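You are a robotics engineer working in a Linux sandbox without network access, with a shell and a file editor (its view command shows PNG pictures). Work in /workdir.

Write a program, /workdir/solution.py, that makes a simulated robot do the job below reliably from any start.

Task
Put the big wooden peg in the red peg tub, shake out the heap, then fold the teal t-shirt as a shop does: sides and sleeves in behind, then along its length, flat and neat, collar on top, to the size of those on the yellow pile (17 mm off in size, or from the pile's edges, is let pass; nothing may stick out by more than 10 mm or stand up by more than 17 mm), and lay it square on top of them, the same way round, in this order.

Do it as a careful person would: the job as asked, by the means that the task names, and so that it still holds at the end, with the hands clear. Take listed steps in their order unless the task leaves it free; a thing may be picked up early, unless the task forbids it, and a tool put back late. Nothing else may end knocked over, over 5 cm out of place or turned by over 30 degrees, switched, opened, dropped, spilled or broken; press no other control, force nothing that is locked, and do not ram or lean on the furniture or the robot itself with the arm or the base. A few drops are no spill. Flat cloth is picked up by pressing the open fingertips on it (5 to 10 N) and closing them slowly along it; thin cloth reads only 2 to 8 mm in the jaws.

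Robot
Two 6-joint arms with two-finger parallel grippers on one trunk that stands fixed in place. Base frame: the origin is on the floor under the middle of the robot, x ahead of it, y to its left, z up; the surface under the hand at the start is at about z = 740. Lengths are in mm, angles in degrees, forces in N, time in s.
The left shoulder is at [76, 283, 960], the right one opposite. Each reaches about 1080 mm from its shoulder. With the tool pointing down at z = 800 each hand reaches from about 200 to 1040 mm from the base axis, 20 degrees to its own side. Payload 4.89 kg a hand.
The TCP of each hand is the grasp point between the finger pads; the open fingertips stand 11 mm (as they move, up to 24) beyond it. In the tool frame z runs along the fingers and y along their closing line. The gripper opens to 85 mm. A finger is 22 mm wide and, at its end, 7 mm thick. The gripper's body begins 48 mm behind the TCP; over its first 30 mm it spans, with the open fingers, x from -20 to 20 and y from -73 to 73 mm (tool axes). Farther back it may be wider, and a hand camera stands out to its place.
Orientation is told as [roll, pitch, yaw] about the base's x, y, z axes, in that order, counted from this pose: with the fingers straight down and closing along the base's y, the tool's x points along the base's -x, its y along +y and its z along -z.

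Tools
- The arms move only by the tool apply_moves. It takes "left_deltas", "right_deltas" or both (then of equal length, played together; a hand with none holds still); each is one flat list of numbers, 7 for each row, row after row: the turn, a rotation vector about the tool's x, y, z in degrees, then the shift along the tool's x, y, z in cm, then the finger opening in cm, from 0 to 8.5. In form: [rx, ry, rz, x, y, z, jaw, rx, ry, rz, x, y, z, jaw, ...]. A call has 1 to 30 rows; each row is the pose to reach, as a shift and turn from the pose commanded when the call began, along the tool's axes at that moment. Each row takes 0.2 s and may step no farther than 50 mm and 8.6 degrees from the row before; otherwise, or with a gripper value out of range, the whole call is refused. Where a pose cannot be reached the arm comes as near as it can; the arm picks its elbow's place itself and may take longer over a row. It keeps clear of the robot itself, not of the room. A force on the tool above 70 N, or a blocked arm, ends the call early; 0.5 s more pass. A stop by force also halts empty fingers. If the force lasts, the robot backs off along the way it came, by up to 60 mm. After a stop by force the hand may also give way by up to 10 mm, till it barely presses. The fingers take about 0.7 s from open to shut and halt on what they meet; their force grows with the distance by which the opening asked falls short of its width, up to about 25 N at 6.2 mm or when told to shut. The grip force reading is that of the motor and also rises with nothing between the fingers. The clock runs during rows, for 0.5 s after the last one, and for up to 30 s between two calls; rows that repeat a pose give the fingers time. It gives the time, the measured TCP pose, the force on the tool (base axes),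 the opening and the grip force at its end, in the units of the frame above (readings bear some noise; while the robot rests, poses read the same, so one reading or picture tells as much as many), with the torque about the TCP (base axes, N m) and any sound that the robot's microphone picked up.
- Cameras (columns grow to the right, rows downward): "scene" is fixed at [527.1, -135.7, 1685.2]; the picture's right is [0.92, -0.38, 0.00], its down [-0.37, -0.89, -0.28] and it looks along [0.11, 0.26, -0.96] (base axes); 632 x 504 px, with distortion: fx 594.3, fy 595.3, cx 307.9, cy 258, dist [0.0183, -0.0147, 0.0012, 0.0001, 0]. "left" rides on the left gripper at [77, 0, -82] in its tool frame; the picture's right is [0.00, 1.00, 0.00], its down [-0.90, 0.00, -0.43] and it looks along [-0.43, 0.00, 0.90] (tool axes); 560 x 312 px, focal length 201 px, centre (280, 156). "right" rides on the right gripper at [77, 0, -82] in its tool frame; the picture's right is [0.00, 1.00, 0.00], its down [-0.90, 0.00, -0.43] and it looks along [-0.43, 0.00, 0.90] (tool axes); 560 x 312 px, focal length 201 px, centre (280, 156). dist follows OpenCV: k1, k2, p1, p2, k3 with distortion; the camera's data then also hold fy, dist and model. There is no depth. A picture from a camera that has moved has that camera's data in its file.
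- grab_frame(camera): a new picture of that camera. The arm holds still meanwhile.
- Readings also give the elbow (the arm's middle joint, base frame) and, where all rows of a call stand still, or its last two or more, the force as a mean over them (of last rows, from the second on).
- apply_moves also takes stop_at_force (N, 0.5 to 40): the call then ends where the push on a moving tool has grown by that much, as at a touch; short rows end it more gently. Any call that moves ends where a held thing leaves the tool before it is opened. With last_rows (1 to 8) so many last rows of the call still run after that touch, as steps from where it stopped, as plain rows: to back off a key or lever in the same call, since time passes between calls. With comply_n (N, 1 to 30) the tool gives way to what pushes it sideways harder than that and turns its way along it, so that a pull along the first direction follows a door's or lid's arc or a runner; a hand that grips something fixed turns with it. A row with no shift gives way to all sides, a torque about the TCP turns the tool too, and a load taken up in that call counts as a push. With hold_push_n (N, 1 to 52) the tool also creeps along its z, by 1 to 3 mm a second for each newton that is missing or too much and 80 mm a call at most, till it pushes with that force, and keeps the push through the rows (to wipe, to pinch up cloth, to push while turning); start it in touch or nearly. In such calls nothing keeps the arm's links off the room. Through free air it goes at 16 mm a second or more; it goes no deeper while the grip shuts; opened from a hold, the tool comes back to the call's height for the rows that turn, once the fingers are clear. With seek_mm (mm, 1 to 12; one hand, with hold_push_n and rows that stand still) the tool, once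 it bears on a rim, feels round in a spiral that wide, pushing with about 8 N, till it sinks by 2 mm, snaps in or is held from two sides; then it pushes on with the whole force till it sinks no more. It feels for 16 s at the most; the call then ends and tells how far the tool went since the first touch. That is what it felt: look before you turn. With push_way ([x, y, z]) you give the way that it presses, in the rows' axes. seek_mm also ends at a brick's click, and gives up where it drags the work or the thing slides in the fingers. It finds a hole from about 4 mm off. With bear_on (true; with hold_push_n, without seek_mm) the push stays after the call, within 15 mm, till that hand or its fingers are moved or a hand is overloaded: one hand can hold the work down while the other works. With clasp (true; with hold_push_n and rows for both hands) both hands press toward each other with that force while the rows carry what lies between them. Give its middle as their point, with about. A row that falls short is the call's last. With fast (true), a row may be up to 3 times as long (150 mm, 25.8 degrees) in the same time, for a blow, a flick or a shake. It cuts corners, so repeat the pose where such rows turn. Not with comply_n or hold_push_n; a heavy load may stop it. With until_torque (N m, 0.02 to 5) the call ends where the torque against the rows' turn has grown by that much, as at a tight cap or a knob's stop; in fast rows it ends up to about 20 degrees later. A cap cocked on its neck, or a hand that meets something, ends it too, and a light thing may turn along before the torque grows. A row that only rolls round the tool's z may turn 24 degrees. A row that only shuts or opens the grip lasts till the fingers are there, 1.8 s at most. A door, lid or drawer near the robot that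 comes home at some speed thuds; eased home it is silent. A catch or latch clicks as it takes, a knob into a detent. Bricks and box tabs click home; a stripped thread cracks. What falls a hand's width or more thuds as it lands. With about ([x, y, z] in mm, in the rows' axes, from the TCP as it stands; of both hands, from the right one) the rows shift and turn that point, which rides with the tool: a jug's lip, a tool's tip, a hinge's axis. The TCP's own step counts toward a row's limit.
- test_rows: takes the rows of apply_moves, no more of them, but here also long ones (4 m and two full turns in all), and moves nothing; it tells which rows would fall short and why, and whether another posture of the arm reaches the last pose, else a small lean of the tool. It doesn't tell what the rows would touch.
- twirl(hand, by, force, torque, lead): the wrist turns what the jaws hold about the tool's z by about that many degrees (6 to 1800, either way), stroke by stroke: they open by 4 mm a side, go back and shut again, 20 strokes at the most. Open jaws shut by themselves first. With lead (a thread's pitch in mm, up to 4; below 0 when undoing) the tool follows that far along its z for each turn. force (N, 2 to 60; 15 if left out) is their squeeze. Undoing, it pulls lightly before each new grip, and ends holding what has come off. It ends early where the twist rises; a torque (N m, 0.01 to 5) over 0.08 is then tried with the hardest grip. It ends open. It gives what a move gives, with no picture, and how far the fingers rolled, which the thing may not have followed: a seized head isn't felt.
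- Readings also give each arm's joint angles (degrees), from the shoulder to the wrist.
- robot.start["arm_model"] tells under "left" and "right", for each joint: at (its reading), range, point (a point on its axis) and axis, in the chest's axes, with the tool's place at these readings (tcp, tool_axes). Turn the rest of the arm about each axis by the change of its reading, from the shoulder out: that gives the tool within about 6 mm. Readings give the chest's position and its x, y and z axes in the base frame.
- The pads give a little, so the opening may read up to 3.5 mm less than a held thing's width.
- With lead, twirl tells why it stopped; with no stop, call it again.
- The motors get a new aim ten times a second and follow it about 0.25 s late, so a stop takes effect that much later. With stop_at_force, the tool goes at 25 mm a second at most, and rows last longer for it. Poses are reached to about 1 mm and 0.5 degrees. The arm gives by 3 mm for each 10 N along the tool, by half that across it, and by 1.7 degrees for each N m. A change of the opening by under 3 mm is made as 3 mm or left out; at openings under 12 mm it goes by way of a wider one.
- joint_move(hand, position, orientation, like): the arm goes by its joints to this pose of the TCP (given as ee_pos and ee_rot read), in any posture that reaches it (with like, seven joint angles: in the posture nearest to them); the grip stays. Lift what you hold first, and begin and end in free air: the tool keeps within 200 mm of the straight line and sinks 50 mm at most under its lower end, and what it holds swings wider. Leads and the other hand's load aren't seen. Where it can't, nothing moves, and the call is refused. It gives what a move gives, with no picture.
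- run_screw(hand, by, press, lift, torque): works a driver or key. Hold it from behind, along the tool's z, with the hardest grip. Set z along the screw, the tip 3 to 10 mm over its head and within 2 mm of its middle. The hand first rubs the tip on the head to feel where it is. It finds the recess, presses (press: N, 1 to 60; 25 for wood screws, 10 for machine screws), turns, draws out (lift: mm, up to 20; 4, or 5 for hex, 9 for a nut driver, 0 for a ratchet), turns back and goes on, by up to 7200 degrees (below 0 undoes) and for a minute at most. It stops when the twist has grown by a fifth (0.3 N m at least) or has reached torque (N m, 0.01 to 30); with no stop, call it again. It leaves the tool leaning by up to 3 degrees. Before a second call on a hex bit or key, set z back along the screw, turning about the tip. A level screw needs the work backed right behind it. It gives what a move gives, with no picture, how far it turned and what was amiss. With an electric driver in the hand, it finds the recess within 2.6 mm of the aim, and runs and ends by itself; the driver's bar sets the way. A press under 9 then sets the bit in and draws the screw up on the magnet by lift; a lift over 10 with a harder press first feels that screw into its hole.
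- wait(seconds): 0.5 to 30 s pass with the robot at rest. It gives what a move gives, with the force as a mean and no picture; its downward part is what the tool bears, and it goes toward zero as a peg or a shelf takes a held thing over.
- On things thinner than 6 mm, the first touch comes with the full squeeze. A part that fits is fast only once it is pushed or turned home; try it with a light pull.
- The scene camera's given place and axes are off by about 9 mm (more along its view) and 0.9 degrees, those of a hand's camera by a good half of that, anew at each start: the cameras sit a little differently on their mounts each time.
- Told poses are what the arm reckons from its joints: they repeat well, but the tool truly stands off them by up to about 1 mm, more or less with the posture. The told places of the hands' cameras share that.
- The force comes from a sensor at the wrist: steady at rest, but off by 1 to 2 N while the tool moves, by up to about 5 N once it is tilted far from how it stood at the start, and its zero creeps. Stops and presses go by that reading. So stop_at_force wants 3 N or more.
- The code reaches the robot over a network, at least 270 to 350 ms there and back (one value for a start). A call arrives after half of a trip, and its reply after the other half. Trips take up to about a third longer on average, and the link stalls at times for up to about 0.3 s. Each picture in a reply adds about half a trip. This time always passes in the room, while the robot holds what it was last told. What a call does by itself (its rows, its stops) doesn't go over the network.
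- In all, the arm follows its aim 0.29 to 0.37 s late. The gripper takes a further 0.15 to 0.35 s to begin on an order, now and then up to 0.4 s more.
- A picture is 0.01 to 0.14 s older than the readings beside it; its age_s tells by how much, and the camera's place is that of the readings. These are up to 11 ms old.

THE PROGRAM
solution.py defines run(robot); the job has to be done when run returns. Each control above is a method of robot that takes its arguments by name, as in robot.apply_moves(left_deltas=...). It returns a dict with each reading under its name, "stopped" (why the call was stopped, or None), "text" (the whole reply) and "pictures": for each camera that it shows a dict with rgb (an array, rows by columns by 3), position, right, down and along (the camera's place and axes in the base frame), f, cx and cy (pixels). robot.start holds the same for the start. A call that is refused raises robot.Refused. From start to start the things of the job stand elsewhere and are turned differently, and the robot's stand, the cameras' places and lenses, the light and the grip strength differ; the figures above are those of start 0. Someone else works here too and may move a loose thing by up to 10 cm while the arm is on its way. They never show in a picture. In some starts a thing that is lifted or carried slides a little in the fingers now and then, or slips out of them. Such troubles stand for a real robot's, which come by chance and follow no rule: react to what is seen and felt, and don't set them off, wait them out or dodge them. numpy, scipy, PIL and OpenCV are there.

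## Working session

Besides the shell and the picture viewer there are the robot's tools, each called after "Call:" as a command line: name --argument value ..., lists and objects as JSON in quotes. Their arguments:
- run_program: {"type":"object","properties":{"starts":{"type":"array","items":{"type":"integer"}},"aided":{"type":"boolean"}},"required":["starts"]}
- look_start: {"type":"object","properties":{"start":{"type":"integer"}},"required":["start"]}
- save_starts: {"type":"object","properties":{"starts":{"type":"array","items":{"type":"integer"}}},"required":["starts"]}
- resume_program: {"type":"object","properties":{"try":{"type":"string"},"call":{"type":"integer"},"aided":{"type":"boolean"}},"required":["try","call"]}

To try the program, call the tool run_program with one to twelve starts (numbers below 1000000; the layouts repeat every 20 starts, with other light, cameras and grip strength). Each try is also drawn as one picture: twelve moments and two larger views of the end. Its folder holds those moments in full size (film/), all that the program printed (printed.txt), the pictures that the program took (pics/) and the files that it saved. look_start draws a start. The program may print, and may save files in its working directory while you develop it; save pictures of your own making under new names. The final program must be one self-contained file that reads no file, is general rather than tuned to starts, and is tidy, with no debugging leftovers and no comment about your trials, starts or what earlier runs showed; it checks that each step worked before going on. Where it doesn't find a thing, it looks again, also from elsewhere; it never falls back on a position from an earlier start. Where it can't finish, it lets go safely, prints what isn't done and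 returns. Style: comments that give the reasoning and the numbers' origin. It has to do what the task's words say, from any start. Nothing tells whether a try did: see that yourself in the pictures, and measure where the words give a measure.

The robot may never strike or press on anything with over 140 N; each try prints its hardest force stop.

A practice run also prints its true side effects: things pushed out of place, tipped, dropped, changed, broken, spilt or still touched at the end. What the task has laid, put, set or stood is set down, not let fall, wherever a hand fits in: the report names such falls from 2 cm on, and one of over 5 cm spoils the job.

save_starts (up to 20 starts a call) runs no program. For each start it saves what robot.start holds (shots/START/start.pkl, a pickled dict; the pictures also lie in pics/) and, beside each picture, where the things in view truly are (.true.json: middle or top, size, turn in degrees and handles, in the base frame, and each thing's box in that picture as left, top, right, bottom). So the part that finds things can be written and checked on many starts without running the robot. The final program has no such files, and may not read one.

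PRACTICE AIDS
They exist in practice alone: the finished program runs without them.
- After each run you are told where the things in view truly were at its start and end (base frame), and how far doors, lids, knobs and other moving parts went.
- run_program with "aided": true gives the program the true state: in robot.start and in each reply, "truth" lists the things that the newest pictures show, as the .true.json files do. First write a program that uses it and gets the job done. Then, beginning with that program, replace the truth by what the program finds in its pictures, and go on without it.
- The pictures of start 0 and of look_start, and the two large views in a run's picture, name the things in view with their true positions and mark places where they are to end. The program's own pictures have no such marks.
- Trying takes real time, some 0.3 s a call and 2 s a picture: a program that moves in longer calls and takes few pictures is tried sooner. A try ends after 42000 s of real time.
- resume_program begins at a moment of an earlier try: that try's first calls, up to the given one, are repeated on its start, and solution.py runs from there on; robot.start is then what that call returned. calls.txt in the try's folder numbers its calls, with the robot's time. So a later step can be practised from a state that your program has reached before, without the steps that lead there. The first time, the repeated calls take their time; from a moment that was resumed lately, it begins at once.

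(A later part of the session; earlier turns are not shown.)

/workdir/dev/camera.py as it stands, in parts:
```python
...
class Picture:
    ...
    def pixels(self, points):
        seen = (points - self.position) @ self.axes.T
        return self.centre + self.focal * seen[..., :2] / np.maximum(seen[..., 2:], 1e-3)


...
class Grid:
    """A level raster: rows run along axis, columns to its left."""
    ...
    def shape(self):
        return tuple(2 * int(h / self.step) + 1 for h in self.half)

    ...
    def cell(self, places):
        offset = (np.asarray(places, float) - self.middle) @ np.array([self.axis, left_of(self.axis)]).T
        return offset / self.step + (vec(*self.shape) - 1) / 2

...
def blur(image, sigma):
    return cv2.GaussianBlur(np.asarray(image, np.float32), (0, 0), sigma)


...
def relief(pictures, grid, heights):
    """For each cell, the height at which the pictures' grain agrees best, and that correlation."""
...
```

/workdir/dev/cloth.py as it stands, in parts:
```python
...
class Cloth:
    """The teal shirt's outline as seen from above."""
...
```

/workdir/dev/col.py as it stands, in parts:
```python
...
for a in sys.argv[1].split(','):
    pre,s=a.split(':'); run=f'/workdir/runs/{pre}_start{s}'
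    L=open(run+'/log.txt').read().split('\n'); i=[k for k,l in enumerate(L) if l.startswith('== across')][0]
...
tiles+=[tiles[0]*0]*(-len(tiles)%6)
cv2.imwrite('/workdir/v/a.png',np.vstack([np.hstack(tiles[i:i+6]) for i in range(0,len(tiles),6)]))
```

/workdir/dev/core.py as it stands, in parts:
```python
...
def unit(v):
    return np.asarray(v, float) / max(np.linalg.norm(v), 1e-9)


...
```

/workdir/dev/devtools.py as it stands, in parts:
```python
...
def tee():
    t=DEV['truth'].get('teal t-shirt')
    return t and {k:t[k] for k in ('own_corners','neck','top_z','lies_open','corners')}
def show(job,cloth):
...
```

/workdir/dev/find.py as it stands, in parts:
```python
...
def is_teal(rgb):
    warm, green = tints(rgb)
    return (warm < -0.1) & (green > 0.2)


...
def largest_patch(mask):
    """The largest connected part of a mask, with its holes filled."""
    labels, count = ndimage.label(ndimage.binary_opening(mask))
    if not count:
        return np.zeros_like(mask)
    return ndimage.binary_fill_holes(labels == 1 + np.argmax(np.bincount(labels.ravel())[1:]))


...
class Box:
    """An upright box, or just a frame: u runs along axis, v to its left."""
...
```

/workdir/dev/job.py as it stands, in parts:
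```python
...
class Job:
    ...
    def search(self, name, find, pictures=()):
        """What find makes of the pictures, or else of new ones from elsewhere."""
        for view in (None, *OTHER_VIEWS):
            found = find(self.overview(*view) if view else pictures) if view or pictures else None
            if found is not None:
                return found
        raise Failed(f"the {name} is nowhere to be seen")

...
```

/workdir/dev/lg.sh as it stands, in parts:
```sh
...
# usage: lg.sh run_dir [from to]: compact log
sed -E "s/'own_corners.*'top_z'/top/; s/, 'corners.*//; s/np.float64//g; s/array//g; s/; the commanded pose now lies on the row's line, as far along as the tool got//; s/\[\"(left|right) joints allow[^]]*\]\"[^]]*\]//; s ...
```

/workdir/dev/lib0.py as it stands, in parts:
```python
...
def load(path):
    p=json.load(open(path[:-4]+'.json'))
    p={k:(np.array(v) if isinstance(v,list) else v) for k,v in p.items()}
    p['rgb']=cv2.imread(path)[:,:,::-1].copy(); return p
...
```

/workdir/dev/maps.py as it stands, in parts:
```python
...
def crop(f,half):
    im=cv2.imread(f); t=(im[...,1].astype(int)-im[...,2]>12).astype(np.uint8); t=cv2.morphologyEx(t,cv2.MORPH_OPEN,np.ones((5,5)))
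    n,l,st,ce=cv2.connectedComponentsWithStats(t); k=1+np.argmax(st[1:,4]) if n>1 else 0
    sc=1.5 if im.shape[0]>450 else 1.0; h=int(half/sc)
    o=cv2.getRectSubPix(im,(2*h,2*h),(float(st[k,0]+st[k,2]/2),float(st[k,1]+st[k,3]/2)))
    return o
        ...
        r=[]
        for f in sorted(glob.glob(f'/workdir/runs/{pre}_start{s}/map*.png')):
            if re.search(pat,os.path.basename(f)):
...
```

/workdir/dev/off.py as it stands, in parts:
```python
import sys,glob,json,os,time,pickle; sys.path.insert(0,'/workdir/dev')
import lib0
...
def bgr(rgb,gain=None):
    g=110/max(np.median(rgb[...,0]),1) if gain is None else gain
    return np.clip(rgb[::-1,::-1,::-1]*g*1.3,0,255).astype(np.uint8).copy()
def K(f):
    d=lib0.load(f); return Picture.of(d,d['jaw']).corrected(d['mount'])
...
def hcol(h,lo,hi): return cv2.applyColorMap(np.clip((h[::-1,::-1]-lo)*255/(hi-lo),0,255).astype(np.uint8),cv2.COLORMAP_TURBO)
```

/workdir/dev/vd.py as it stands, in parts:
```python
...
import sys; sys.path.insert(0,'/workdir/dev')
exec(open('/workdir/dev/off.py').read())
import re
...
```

```bash
cd /workdir; for r in runs/021_*; do echo "--- ${r: -3} $(grep ^layout $r/log.txt)"; grep "^VERDICT\|^MISHAP\|^strip\|^packet\|RAISED\|^hem\|^flat\|^wider" $r/log.txt | sed -e 's/Box(centre=array(\(\[[^]]*\]\)), axis=array(\(\[[^]]*\]\)), length=0.0, width=np.float64(\([0-9]*\).*top=0.0)/\1\2 w\3/' -e 's/^flat? \([0-9]*\) .*\]\] /flat? \1 /' -e 's/  */ /g' -e 's/np.float64//g' -e 's/print/p/; s/counts//' | cut -c1-130 | tr '\n' '|'; echo; done
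```

```text
--- 280 layout 0 CROSS_IN,HOLD -9 72 pile
hem None p 22.5  0 0 0 None|hem [708.8, -51.9][-0.1, 1. ] w295 p 1325.25  0 0 0 [ 0. -1.]|flat? 432 [222. 234.] 0.9 1.0|strip 178 [94, 92]|packet [2. 3.] 231 179|wider 11.6|wider 14.9|VERDICT [221.8 191. ] [115.3 100. ] [-106. -91.] turn 0.3 [(5.6), (7.7), (2.8), (10.0)]|MISHAP forced at pile|hem None p 1727.0  0 0 0 [1. 0.2]|hem [636.5, -29.4][ 1., -0.] w302 p 1777.5  0 1 0 [-1. -0.]|flat? 435 [221. 217.] 0.1 0.1|strip 171 [90, 90]|packet [-1. 1.] 232 170|wider 8.1|wider 11.6|VERDICT [222.3 184. ] [110.7 98. ] [-113. -85.] turn 2.6 [(4.8), (8.3), (3.0), (16.0)]|
--- 282 layout 2 CROSS_IN,HOLD -9 72 None
hem None p 0.0  0 0 0 None|hem [633.4, -73.5][0., 1.] w292 p 0.0  0 0 0 [ 0. -1.]|MISHAP forced slip|hem None p 0.0  0 0 0 [-1. -0.]|hem None p 0.0  0 0 1 [-1. -0.]|hem [534.2, 64.4][ 1., -0.] w313 p 0.0  0 1 0 [-1. -0.]|
--- 283 layout 3 CROSS_IN,HOLD -15 84 strip
hem None p 0.0  0 0 0 None|hem [ 660. , -136.4][-0.1, 1. ] w304 p 1640.25  0 0 0 [ 0. -1.]|flat? 435 [215. 222.] 1.9 1.7|strip 183 [93, 94]|MISHAP forced at strip|hem None p 0.0  0 0 0 [-1. -0.]|hem None p 1428.75  0 1 0 [-1. -0.]|hem None p 0.0  0 2 0 [-1. -0.]|hem None p 69.75  0 0 0 [ 0. -1.]|hem [453.5, -46.5][1. , 0.1] w311 p 337.5  0 1 0 [-1. -0.]|
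--- 285 layout 5 CROSS_IN,HOLD -15 84 pile
hem None p 0.0  0 0 0 None|hem [691.5, 9.2][0., 1.] w293 p 0.0  0 0 0 [ 0. -1.]|flat? 437 [219. 210.] 0.7 0.4|strip 184 [97, 95]|packet [2. 3.] 236 183|wider 15.3|wider 20.8|VERDICT [220.9 198.2] [104.8 101.8] [-113. -103.8] turn 4.6 [(8.9), (9.9), (2.2), (18.0)]|MISHAP forced at pile|hem None p 1621.0  0 0 0 [0.9 0.4]|hem [632.7, 123.2][1. , 0.1] w303 p 1437.75  0 1 0 [-1. -0.]|flat? 438 [207. 211.] 4.8 4.3|strip 186 [97, 96]|packet [4. 5.] 229 184|wider 17.2|wider 20.4|VERDICT [222.9 189.7] [106.5 107. ] [-112. -93.] turn 5.3 [(6.6), (12.5), (2.9), (10.0)]|
--- 286 layout 6 CROSS_IN,HOLD -15 84 pile
hem None p 0.0  0 0 0 None|hem [628.7, -74. ][0., 1.] w291 p 0.0  0 0 0 [ 0. -1.]|flat? 442 [212. 205.] -0.4 -1.3|strip 179 [92, 92]|packet [7. 1.] 235 183|wider 16.8|wider 21.0|VERDICT [216.2 182. ] [113.6 94. ] [-106. -93.9] turn -3.8 [(11.7), (8.0), (1.9), (14.0)]|MISHAP forced at pile|hem None p 1696.0  0 0 0 [0.9 0.4]|hem [425. , 80.8][1., 0.] w260 p 1779.75  0 1 0 [-1. -0.]|flat? 442 [212. 126.] 3.9 1.2|hem [770.6, 53.3][-1., -0.] w283 p 0.0  1 0 0 [-1. -0.]|hem [772. , 35.8][-1., 0.] w293 p 0.0  2 0 0 [-1. -0.]|hem [451.6, 45.2][1. , 0.1] w310 p 621.0  0 1 0 [-1. -0.]|
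--- 288 layout 8 CROSS_IN,HOLD -9 72 pile
hem None p 0.0  0 0 0 None|hem [661.5, -51.5][-0.1, 1. ] w302 p 1678.5  0 0 0 [ 0. -1.]|flat? 435 [237. 226.] -1.1 -0.9|MISHAP the cloth slipped out of a hand|hem None p 0.0  0 0 0 [-1. -0.]|hem [545.8, 147.7][ 1. , -0.2] w311 p 0.0  0 1 0 [-1. -0.]|hem [622.5, -24.8][-0., 1.] w314 p 0.0  0 0 0 [ 0. -1.]|flat? 438 [212. 203.] -0.6 -2.0|strip 181 [93, 92]|packet [ 4. -1.] 234 184|wider 17.7|wider 20.8|VERDICT [217.9 181.5] [108.8 91. ] [-109. -90.] turn 0.3 [(11.7), (6.0), (1.2), (16.0)]|MISHAP forced at pile|
--- 292 layout 12 CROSS_IN,HOLD -15 84 packet
hem None p 0.0  0 0 0 None|hem [ 661. , -138.2][-0.1, 1. ] w302 p 1867.5  0 0 0 [ 0. -1.]|flat? 435 [223. 227.] -0.7 -0.4|strip 185 [95, 94]|packet [2. 2.] 243 186|MISHAP forced at packet|hem None p 0.0  0 0 0 [-1. -0.]|hem [489.4, 3.9][1. , 0.1] w262 p 1514.25  0 1 0 [-1. -0.]|flat? 432 [191. 148.] 6.4 5.5|hem [805. , 6.1][-1. , -0.1] w269 p 0.0  1 0 0 [-1. -0.]|flat? 435 [192. 175.] 6.6 3.7|strip 195 [100, 100]|packet [3. 0.] 240 199|wider 23.0|VERDICT [237. 209.1] [119.9 107. ] [-113. -107.] turn -4.3 [(21.4), (13.2), (5.3), (14.0)]|MISHAP the folded shirt is off in size by 21 mm|
--- 293 layout 13 CROSS_IN,HOLD -9 72 strip
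hem None p 31.5  0 0 0 None|hem [ 633.4, -128. ][0.1, 1. ] w294 p 0.0  0 0 0 [ 0. -1.]|flat? 436 [195. 197.] 1.1 -1.3|strip 180 [93, 92]|MISHAP forced at strip|hem None p 0.0  0 0 0 [-1. -0.]|hem None p 0.0  0 1 0 [-1. -0.]|hem None p 0.0  0 2 0 [-1. -0.]|hem None p 0.0  0 2 1 [-1. -0.]|hem [810.6, 27.3][-1. , 0.2] w280 p 2038.5  0 0 0 [ 0. -1.]|
--- 295 layout 15 CROSS_IN,HOLD -9 72 pile
hem None p 0.0  0 0 0 None|hem [ 673. , -115.4][-0.1, 1. ] w302 p 1759.5  0 0 0 [ 0. -1.]|flat? 433 [213. 227.] 1.6 2.5|strip 183 [94, 95]|packet [-1. 4.] 240 182|wider 21.8|VERDICT [229.1 195.1] [120.9 101. ] [-108. -95.] turn -1.1 [(7.6), (7.3), (1.2), (14.0)]|MISHAP forced at pile|hem None p 1693.0  0 0 0 [1. 0.3]|hem None p 1554.75  0 1 0 [-1. -0.]|hem None p 0.0  0 2 0 [-1. -0.]|hem [500.4, 29.6][1. , 0.1] w293 p 0.0  0 0 0 [ 0. -1.]|MISHAP an arm was held up|hem [825.5, -40.7][-1. , 0.3] w281 p 0.0  0 0 0 [-1. -0.]|
--- 297 layout 17 CROSS_IN,HOLD -15 84 None
hem None p 0.0  0 0 0 None|hem [659.5, 20.5][-0.1, 1. ] w302 p 1858.5  0 0 0 [ 0. -1.]|flat? 434 [237. 228.] -0.9 -0.3|strip 180 [92, 92]|packet [1. 3.] 244 184|MISHAP forced slip|hem None p 173.25  0 0 0 [-1. -0.]|hem None p 0.0  0 1 0 [-1. -0.]|hem [774.6, -0.8][0., 1.] w314 p 184.5  0 2 0 [-1. -0.]|hem [875.4, 139.6][-1., 0.] w294 p 1784.25  1 0 0 [-1. -0.]|hem [554.5, 158.9][1. , 0.1] w315 p 0.0  0 1 0 [-1. -0.]|
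--- 298 layout 18 CROSS_IN,HOLD -15 84 pile
hem None p 0.0  0 0 0 None|hem [641. , 55.7][0., 1.] w291 p 0.0  0 0 0 [ 0. -1.]|flat? 428 [198. 162.] 4.8 3.1|strip 196 [100, 101]|packet [4. 5.] 244 199|wider 22.2|VERDICT [233.6 214.9] [110.5 105. ] [-122. -110.] turn -2.5 [(25.3), (15.2), (3.1), (10.0)]|MISHAP forced at pile|hem None p 1607.0  0 0 0 [ 1. -0.2]|hem [585.5, 167.6][1. , 0.1] w270 p 1635.75  0 1 0 [-1. -0.]|flat? 437 [198. 177.] 2.3 0.6|strip 187 [98, 96]|packet [4. 4.] 249 191|wider 22.9|VERDICT [243.8 218.7] [105.9 108. ] [-137. -111.] turn -2.8 [(29.5), (22.1), (4.8), (28.0)]|MISHAP the folded shirt is off in size by 30 mm|
--- 299 layout 19 CROSS_IN,HOLD -9 72 pile
hem None p 0.0  0 0 0 None|hem [680.1, -32.3][-0., 1.] w295 p 0.0  0 0 0 [ 0. -1.]|flat? 441 [207. 223.] 3.4 0.8|strip 182 [102, 96]|packet [1. 3.] 235 183|wider 13.4|wider 17.1|VERDICT [230.7 199.6] [112.9 100. ] [-115. -100.] turn 2.6 [(10.8), (5.6), (2.1), (8.0)]|MISHAP forced at pile|hem None p 1638.0  0 0 0 [0.8 0.5]|hem None p 1640.25  0 1 0 [-1. -0.]|hem [1028.6, 53.8][-1., -0.] w271 p 0.0  0 2 0 [-1. -0.]|hem [978.3, 53. ][-1., -0.] w283 p 0.0  1 0 0 [-1. -0.]|flat? 430 [164. 183.] -4.8 -6.8|strip 192 [98, 100]|packet [3. 1.] 232 198|wider 22.8|VERDICT [230.2 212.1] [113.7 104. ] [-113. -113.] turn 5.2 [(23.7), (18.8), (9.3), (14.0)]|MISHAP the folded shirt is off in size by 24 mm|
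```

```bash
cd /workdir && cat > dev/vs.py <<'E'
# vs.py PRE [starts]: all on-pile looks (ortho picture + height map), in order
import sys; sys.path.insert(0,'/workdir/dev')
exec(open('/workdir/dev/off.py').read())
pre=sys.argv[1]; ss=sys.argv[2].split(',') if len(sys.argv)>2 and sys.argv[2] else [r.split('start')[-1] for r in sorted(glob.glob(f'/workdir/runs/{pre}_start*'))]
tiles=[]
for s in ss:
    run=f'/workdir/runs/{pre}_start{s}'
    al=sorted(glob.glob(f'{run}/[0-9]*_first_*.png'),key=lambda f:int(f.split('/')[-1].split('_')[0]))
    groups=[]; 
    for f in al:
        n=int(f.split('/')[-1].split('_')[0])
        if groups and n==groups[-1][-1][0]+1: groups[-1].append((n,f))
        else: groups.append([(n,f)])
    for k,gr in enumerate(groups):
        fs=[f for _,f in gr[:4]]
        if len(fs)<4: continue
        pics=[K(f) for f in fs]; pos=np.array([p.position[:2] for p in pics]); ax=unit(pos[1]-pos[0]+pos[2]-pos[3])
        g=Grid(pos.mean(0),(138,120),800,1.5,ax); h,q=relief(pics,g,np.arange(789,862,2.))
        rgb=np.zeros(g.shape+(3,)); hh=np.where(q>0.45,h,805); P3=np.dstack([g.places,blur(ndimage.median_filter(hh,9),3)])
        d=np.array([np.linalg.norm(P3[...,:2]-p.position[:2],axis=2) for p in pics]).argmin(0)
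        for j,p in enumerate(pics):
            px=p.pixels(P3).astype(np.float32); v=cv2.remap(p.rgb,px[...,0],px[...,1],cv2.INTER_LINEAR); rgb[d==j]=v[d==j]
        t=(json.load(open(fs[-1][:-3]+'json')).get('tee') or {}).get('top_z',791)-791
        teal=largest_patch(is_teal(rgb.astype(np.float32))); a=hcol(h-791,0,60); a[~teal|(q<0.4)]//=4
        im=np.vstack([bgr(rgb,1.0),a[::2,::2].repeat(2,1)[:,:a.shape[1]]]); im=cv2.resize(im,None,fx=1.35,fy=1.35); cv2.putText(im,'%s.%d top %d/%d'%(s,k,t,np.median(h[teal])-791),(3,14),0,0.5,(0,255,255),1); tiles.append(im)
n=6
cv2.imwrite('/workdir/v/a.png',np.vstack([np.hstack(tiles[i:i+n]+[tiles[0]*0]*(n-len(tiles[i:i+n]) if len(tiles)>n else 0)) for i in range(0,len(tiles),n)]))
E
python3 dev/vs.py 021
```

```text
(no output)
```

View /workdir/v/a.png

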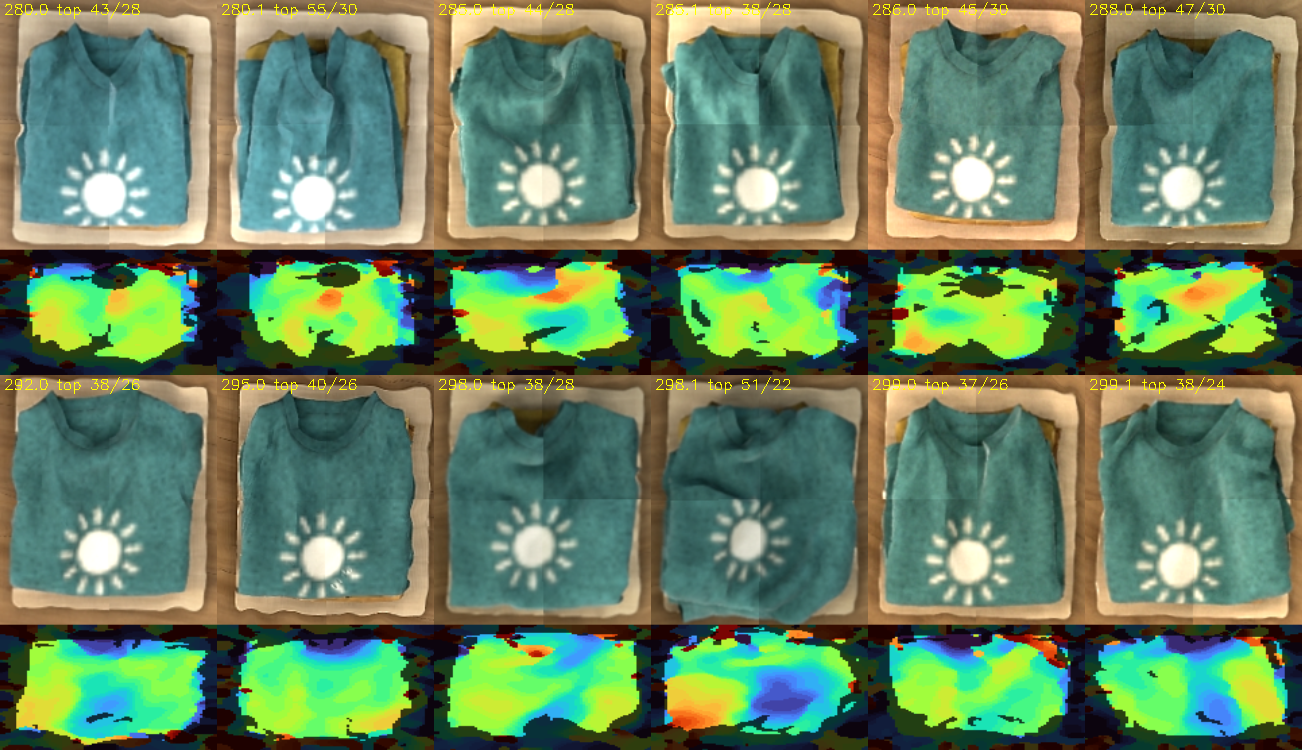

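```bash
cd /workdir && cat dev/last.py dev/seq.py | head -30; ls runs/021_start280 | grep map | tr '\n' ' '; grep -A14 "== across" runs/021_start280/log.txt | grep -v "^look\|not arr" | cut -c1-200 | head -34
```

```text
# last.py PRE starts kinds width half: last map of each kind, one column per start
import sys,glob,os,cv2,numpy as np; sys.path.insert(0,'/workdir/dev')
from maps import crop
pre,ss,kinds,w=sys.argv[1],sys.argv[2].split(','),sys.argv[3].split(','),int(sys.argv[4]); n=int(sys.argv[5]) if len(sys.argv)>5 else 6
HALF=dict(spread=260,sides=240,across=130)
cols=[]
for s in ss:
    c=[]
    for k in kinds:
        f=sorted(glob.glob(f'/workdir/runs/{pre}_start{s}/map*_{k}.png'),key=lambda f:int(os.path.basename(f)[3:].split('_')[0]))
        im=cv2.resize(crop(f[-1],HALF.get(k,140)),(w,w),interpolation=cv2.INTER_CUBIC) if f else np.zeros((w,w,3),np.uint8)
        if k=='sides': im=cv2.resize(im,None,fx=1.5,fy=1.5)[:,int(w*.25):int(w*.25)+w]
        cv2.putText(im,s+' '+str(len(f)),(3,12),0,0.4,(0,255,255),1); c.append(im)
    cols.append(np.vstack(c))
cols+=[cols[0]*0]*(-len(cols)%n)
cv2.imwrite('/workdir/v/a.png',np.vstack([np.hstack(cols[i:i+n]) for i in range(0,len(cols),n)]))
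# seq.py RUN pattern cols x0,y0,x1,y1 scale
import sys,glob,re,os,cv2,numpy as np
runs=sys.argv[1].split(','); pat=sys.argv[2]; cols=int(sys.argv[3]); x0,y0,x1,y1=map(int,sys.argv[4].split(',')); sc=float(sys.argv[5])
T=[]
for run in runs:
  for f in sorted(glob.glob(f'/workdir/runs/{run.replace(":","_start")}/[0-9]*.png'),key=lambda f:int(os.path.basename(f).split('_')[0])):
    if re.search(pat,os.path.basename(f)):
        im=cv2.imread(f); im=np.clip(im*(135/np.percentile(im[y0:y1,x0:x1,1],75)),0,255).astype(np.uint8)[y0:y1,x0:x1]; im=cv2.resize(im,None,fx=sc,fy=sc,interpolation=cv2.INTER_CUBIC); cv2.putText(im,run[-3:]+' '+os.path.basename(f)[:-4],(3,12),0,0.4,(0,255,255),1); T.append(im)
T+=[T[0]*0]*(-len(T)%cols)
cv2.imwrite('/workdir/v/a.png',np.vstack([np.hstack(T[i:i+cols]) for i in range(0,len(T),cols)]))
map15_spread.png map17_spread.png map19_spread.png map21_spread.png map23_sides.png map25_sides.png map27_across.png map40_first.png map48_spread.png map50_spread.png map52_sides.png map54_sides.png map56_across.png map69_first.png == across 216.5
    pinched t 227.2 w1902 | l [960, 39, 747] y-79 l[7, -35] F[0.3, 0.0, 7.3] gap 4.4 | r [966, -90, 748] y81 l[6, 36] F[1.7, -1.6, 6.4] gap 4.0 clr 115
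    carried t 232.6 w2038 | l [622, 22, 766] y-79 l[45, -12] F[-1.8, 0.7, -1.3] gap 3.6 | r [618, -81, 770] y81 l[44, 12] F[0.3, 0.9, 1.6] gap 3.6 clr 59
profile [554.4 -29.8] 0.5 ends [228, 232, 232] [91, 91, 90, 90, 87, 88, 87] [86, 88, 90, 90, 91, 92, 94]
packet [2. 3.] 231 179
== pile 243.3
shoulders [('l', array([65., 77.]), -166, array([ 1., -4.])), ('r', array([ 65., -77.]), 164, array([1., 4.]))]
      l pressed 9.2 gap 56.5 tilt 4 in 9.6 out 5.1 Fz 6.5 Fout -0.3 arm 28 
      l shut gap 8.4 tilt 30 in 8.5 out 0.7 Fz 5.8 Fout 2.0 arm -1 
      l leant gap 8.0 tilt 38 in 10.5 out 1.3 Fz 1.1 Fout 0.7 arm 59 
      r pressed 7.9 gap 56.1 tilt 4 in 8.2 out 3.9 Fz 5.8 Fout 0.3 arm 13 
      r shut gap 7.6 tilt 27 in 7.8 out 1.2 Fz 7.6 Fout 1.3 arm -28 
      r leant gap 7.6 tilt 38 in 10.1 out 1.2 Fz 4.1 Fout 0.7 arm -48 
    carried t 279.0 w3251 | l [743, 25, 984] y-91 l[0, -53] F[-2.2, -0.7, -2.0] gap 7.6 | r [742, -84, 985] y89 l[1, 54] F[0.3, 0.3, 1.3] gap 7.1 clr 103
--
== across 467.2
    pinched t 478.7 w5635 | l [960, 23, 747] y-78 l[7, -35] F[0.7, -1.2, 8.7] gap 2.7 | r [961, -103, 747] y82 l[5, 32] F[1.9, -0.3, 6.6] gap 6.1 clr 111
    carried t 484.3 w5737 | l [614, 1, 765] y-78 l[42, -12] F[-1.5, -0.1, -1.8] gap 2.3 | r [618, -98, 770] y82 l[43, 14] F[1.0, 1.3, 1.6] gap 3.1 clr 59
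profile [550.9 -50.4] 1.6 ends [228, 230, 232] [85, 85, 85, 84, 85, 86, 86] [83, 85, 86, 86, 87, 87, 87]
packet [-1.  1.] 232 170
== pile 493.7
shoulders [('l', array([65., 71.]), -164, array([-7., -6.])), ('r', array([ 65., -72.]), 166, array([-7.,  6.]))]
      l pressed 7.8 gap 56.7 tilt 4 in 8.3 out 3.7 Fz 7.5 Fout -0.9 arm 19 
      l shut gap 7.1 tilt 27 in 8.2 out 1.9 Fz 6.6 Fout 1.2 arm -18 
      l leant gap 7.1 tilt 38 in 10.4 out 1.7 Fz 1.2 Fout -0.6 arm -76 
      r pressed 10.9 gap 55.6 tilt 4 in 11.1 out 7.0 Fz 5.3 Fout 0.1 arm 1 
      r shut gap 8.0 tilt 30 in 9.5 out 2.0 Fz 5.4 Fout 1.7 arm -20 
      r leant gap 8.0 tilt 38 in 12.1 out 2.9 Fz 3.8 Fout -0.0 arm -116 
    carried t 527.6 w6437 | l [734, 3, 986] y-89 l[0, -53] F[-2.7, -1.2, -2.1] gap 7.1 | r [737, -96, 987] y91 l[-2, 53] F[0.1, 0.0, 1.6] gap 7.6 clr 93
```

```bash
cd /workdir && cat > dev/ms.py <<'E'
# ms.py PRE starts pattern half width cols: all maps that match, in order
import sys,glob,os,re,cv2,numpy as np; sys.path.insert(0,'/workdir/dev')
from maps import crop
pre,ss,pat,half,w,n=sys.argv[1],sys.argv[2].split(','),sys.argv[3],int(sys.argv[4]),int(sys.argv[5]),int(sys.argv[6]); T=[]
for s in ss:
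    for f in sorted(glob.glob(f'/workdir/runs/{pre}_start{s}/map*.png'),key=lambda f:int(os.path.basename(f)[3:].split('_')[0])):
        if re.search(pat,os.path.basename(f)):
            im=cv2.resize(crop(f,half),(w,w),interpolation=cv2.INTER_CUBIC); cv2.putText(im,s+' '+os.path.basename(f)[3:-4],(3,12),0,0.4,(0,255,255),1); T.append(im)
    if len(sys.argv)>7: T+=[T[0]*0]*(-len(T)%n)
T+=[T[0]*0]*(-len(T)%n)
cv2.imwrite('/workdir/v/a.png',np.vstack([np.hstack(T[i:i+n]) for i in range(0,len(T),n)]))
E
cat dev/maps.py | head -12; python3 dev/ms.py 021 280,285,286,288,292,295,298,299 across 100 250 5
```

```text
# maps.py run_prefix starts(comma) [cols width]: one row of cropped maps per start
import sys,glob,os,cv2,numpy as np
def crop(f,half):
    im=cv2.imread(f); t=(im[...,1].astype(int)-im[...,2]>12).astype(np.uint8); t=cv2.morphologyEx(t,cv2.MORPH_OPEN,np.ones((5,5)))
    n,l,st,ce=cv2.connectedComponentsWithStats(t); k=1+np.argmax(st[1:,4]) if n>1 else 0
    sc=1.5 if im.shape[0]>450 else 1.0; h=int(half/sc)
    o=cv2.getRectSubPix(im,(2*h,2*h),(float(st[k,0]+st[k,2]/2),float(st[k,1]+st[k,3]/2)))
    return o
if __name__=='__main__':
    pre,ss=sys.argv[1],sys.argv[2].split(','); pat=sys.argv[3] if len(sys.argv)>3 else ''; w=int(sys.argv[4]) if len(sys.argv)>4 else 200; half=int(sys.argv[5]) if len(sys.argv)>5 else 270; cols=int(sys.argv[6]) if len(sys.argv)>6 else 0
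    import re; rows=[]
    for s in ss:
```

View /workdir/v/a.png

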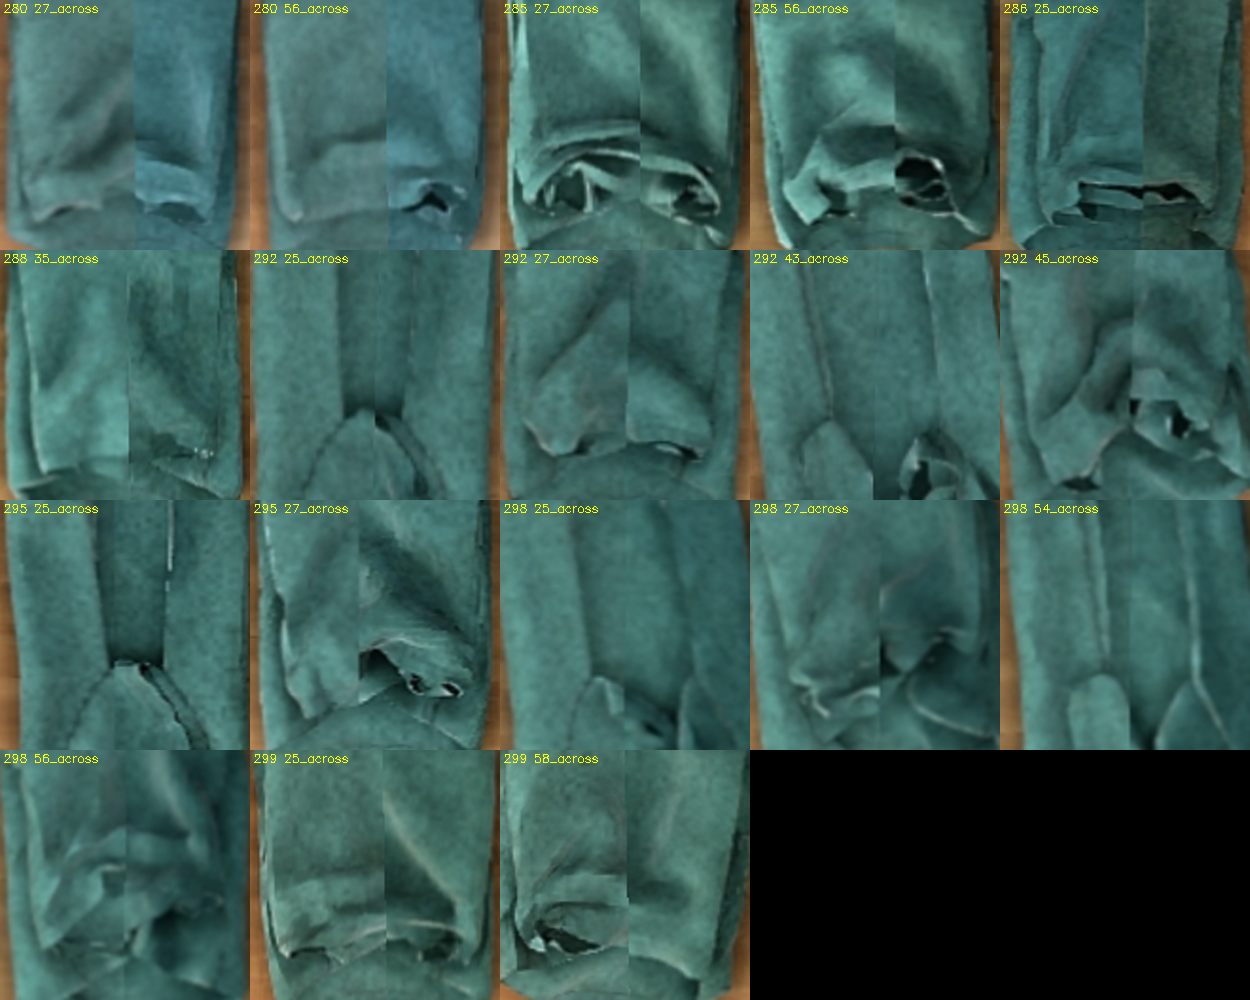

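```bash
cd /workdir && python3 dev/seq.py 021:280,021:285,021:288,021:286,021:295 'laid' 4 90,0,470,290 0.95
```

```text
(no output)
```

View /workdir/v/a.png

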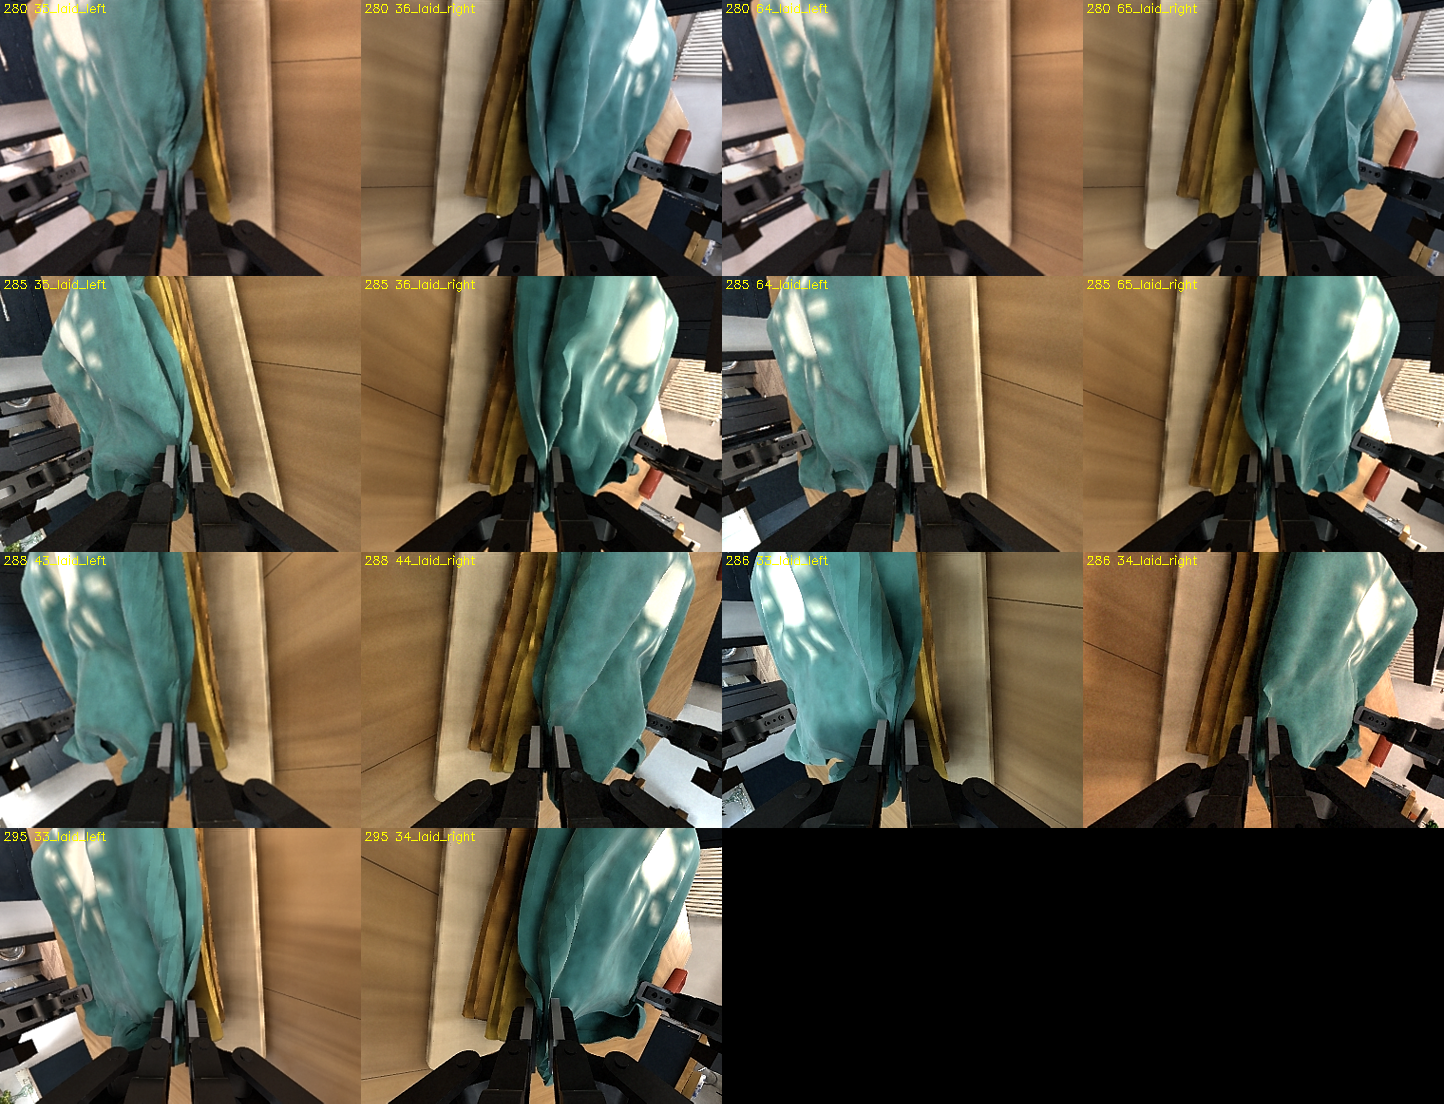

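```bash
cd /workdir && cat > dev/hh.py <<'E'
# hh.py PRE,PRE: height maps with true hem corners (white), sleeve ends (black), neck (magenta); caches to /tmp/hh
import sys; sys.path.insert(0,'/workdir/dev')
exec(open('/workdir/dev/off.py').read())
import re
os.makedirs('/tmp/hh',exist_ok=True); tiles=[]
for pre in sys.argv[1].split(','):
  for run in sorted(glob.glob(f'/workdir/runs/{pre}_start*')):
    s=run.split('start')[-1]
    al=sorted(glob.glob(f'{run}/[0-9]*_first_*.png'),key=lambda f:int(f.split('/')[-1].split('_')[0])); groups=[]
    for f in al:
        n=int(f.split('/')[-1].split('_')[0])
        if groups and n==groups[-1][-1][0]+1: groups[-1].append((n,f))
        else: groups.append([(n,f)])
    for k,gr in enumerate(groups):
        fs=[f for _,f in gr[:4]]
        if len(fs)<4: continue
        cf=f'/tmp/hh/{s}_{k}.pkl'
        if not os.path.exists(cf):
            pics=[K(f) for f in fs]; pos=np.array([p.position[:2] for p in pics]); ax=unit(pos[1]-pos[0]+pos[2]-pos[3])
            g=Grid(pos.mean(0),(130,112),800,1.5,ax); h,q=relief(pics,g,np.arange(789,862,1.5))
            c=Cloth(pics,replace(g,z=808),Box(g.middle,ax,2000,2000))
            pickle.dump((g,h,q,c.mask,json.load(open(fs[-1][:-3]+'json')).get('tee')),open(cf,'wb'))
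        g,h,q,m,T=pickle.load(open(cf,'rb'))
        a=hcol(h-791,10,50); a[(~m|(q<0.35))[::-1,::-1]]//=4; a=cv2.resize(a,None,fx=1.3,fy=1.3)
        for p,col in zip(T['own_corners']+[T['neck']],[(255,255,255)]*2+[(0,0,0)]*2+[(255,0,255)]) if T else ():
            r,c=(np.array(g.shape)-1-g.cell(np.array(p[:2])))*1.3; cv2.circle(a,(int(c),int(r)),3,col,-1)
        cv2.putText(a,'%s.%d %d/%d'%(s,k,T['top_z']-791 if T else 0,np.median(h[m&(q>0.4)])-791),(3,12),0,0.45,(255,255,255),1); tiles.append(a)
n=8; tiles+=[tiles[0]*0]*(-len(tiles)%n)
cv2.imwrite('/workdir/v/a.png',np.vstack([np.hstack(tiles[i:i+n]) for i in range(0,len(tiles),n)]))
E
python3 dev/hh.py 019,020,021
```

```text
(no output)
```

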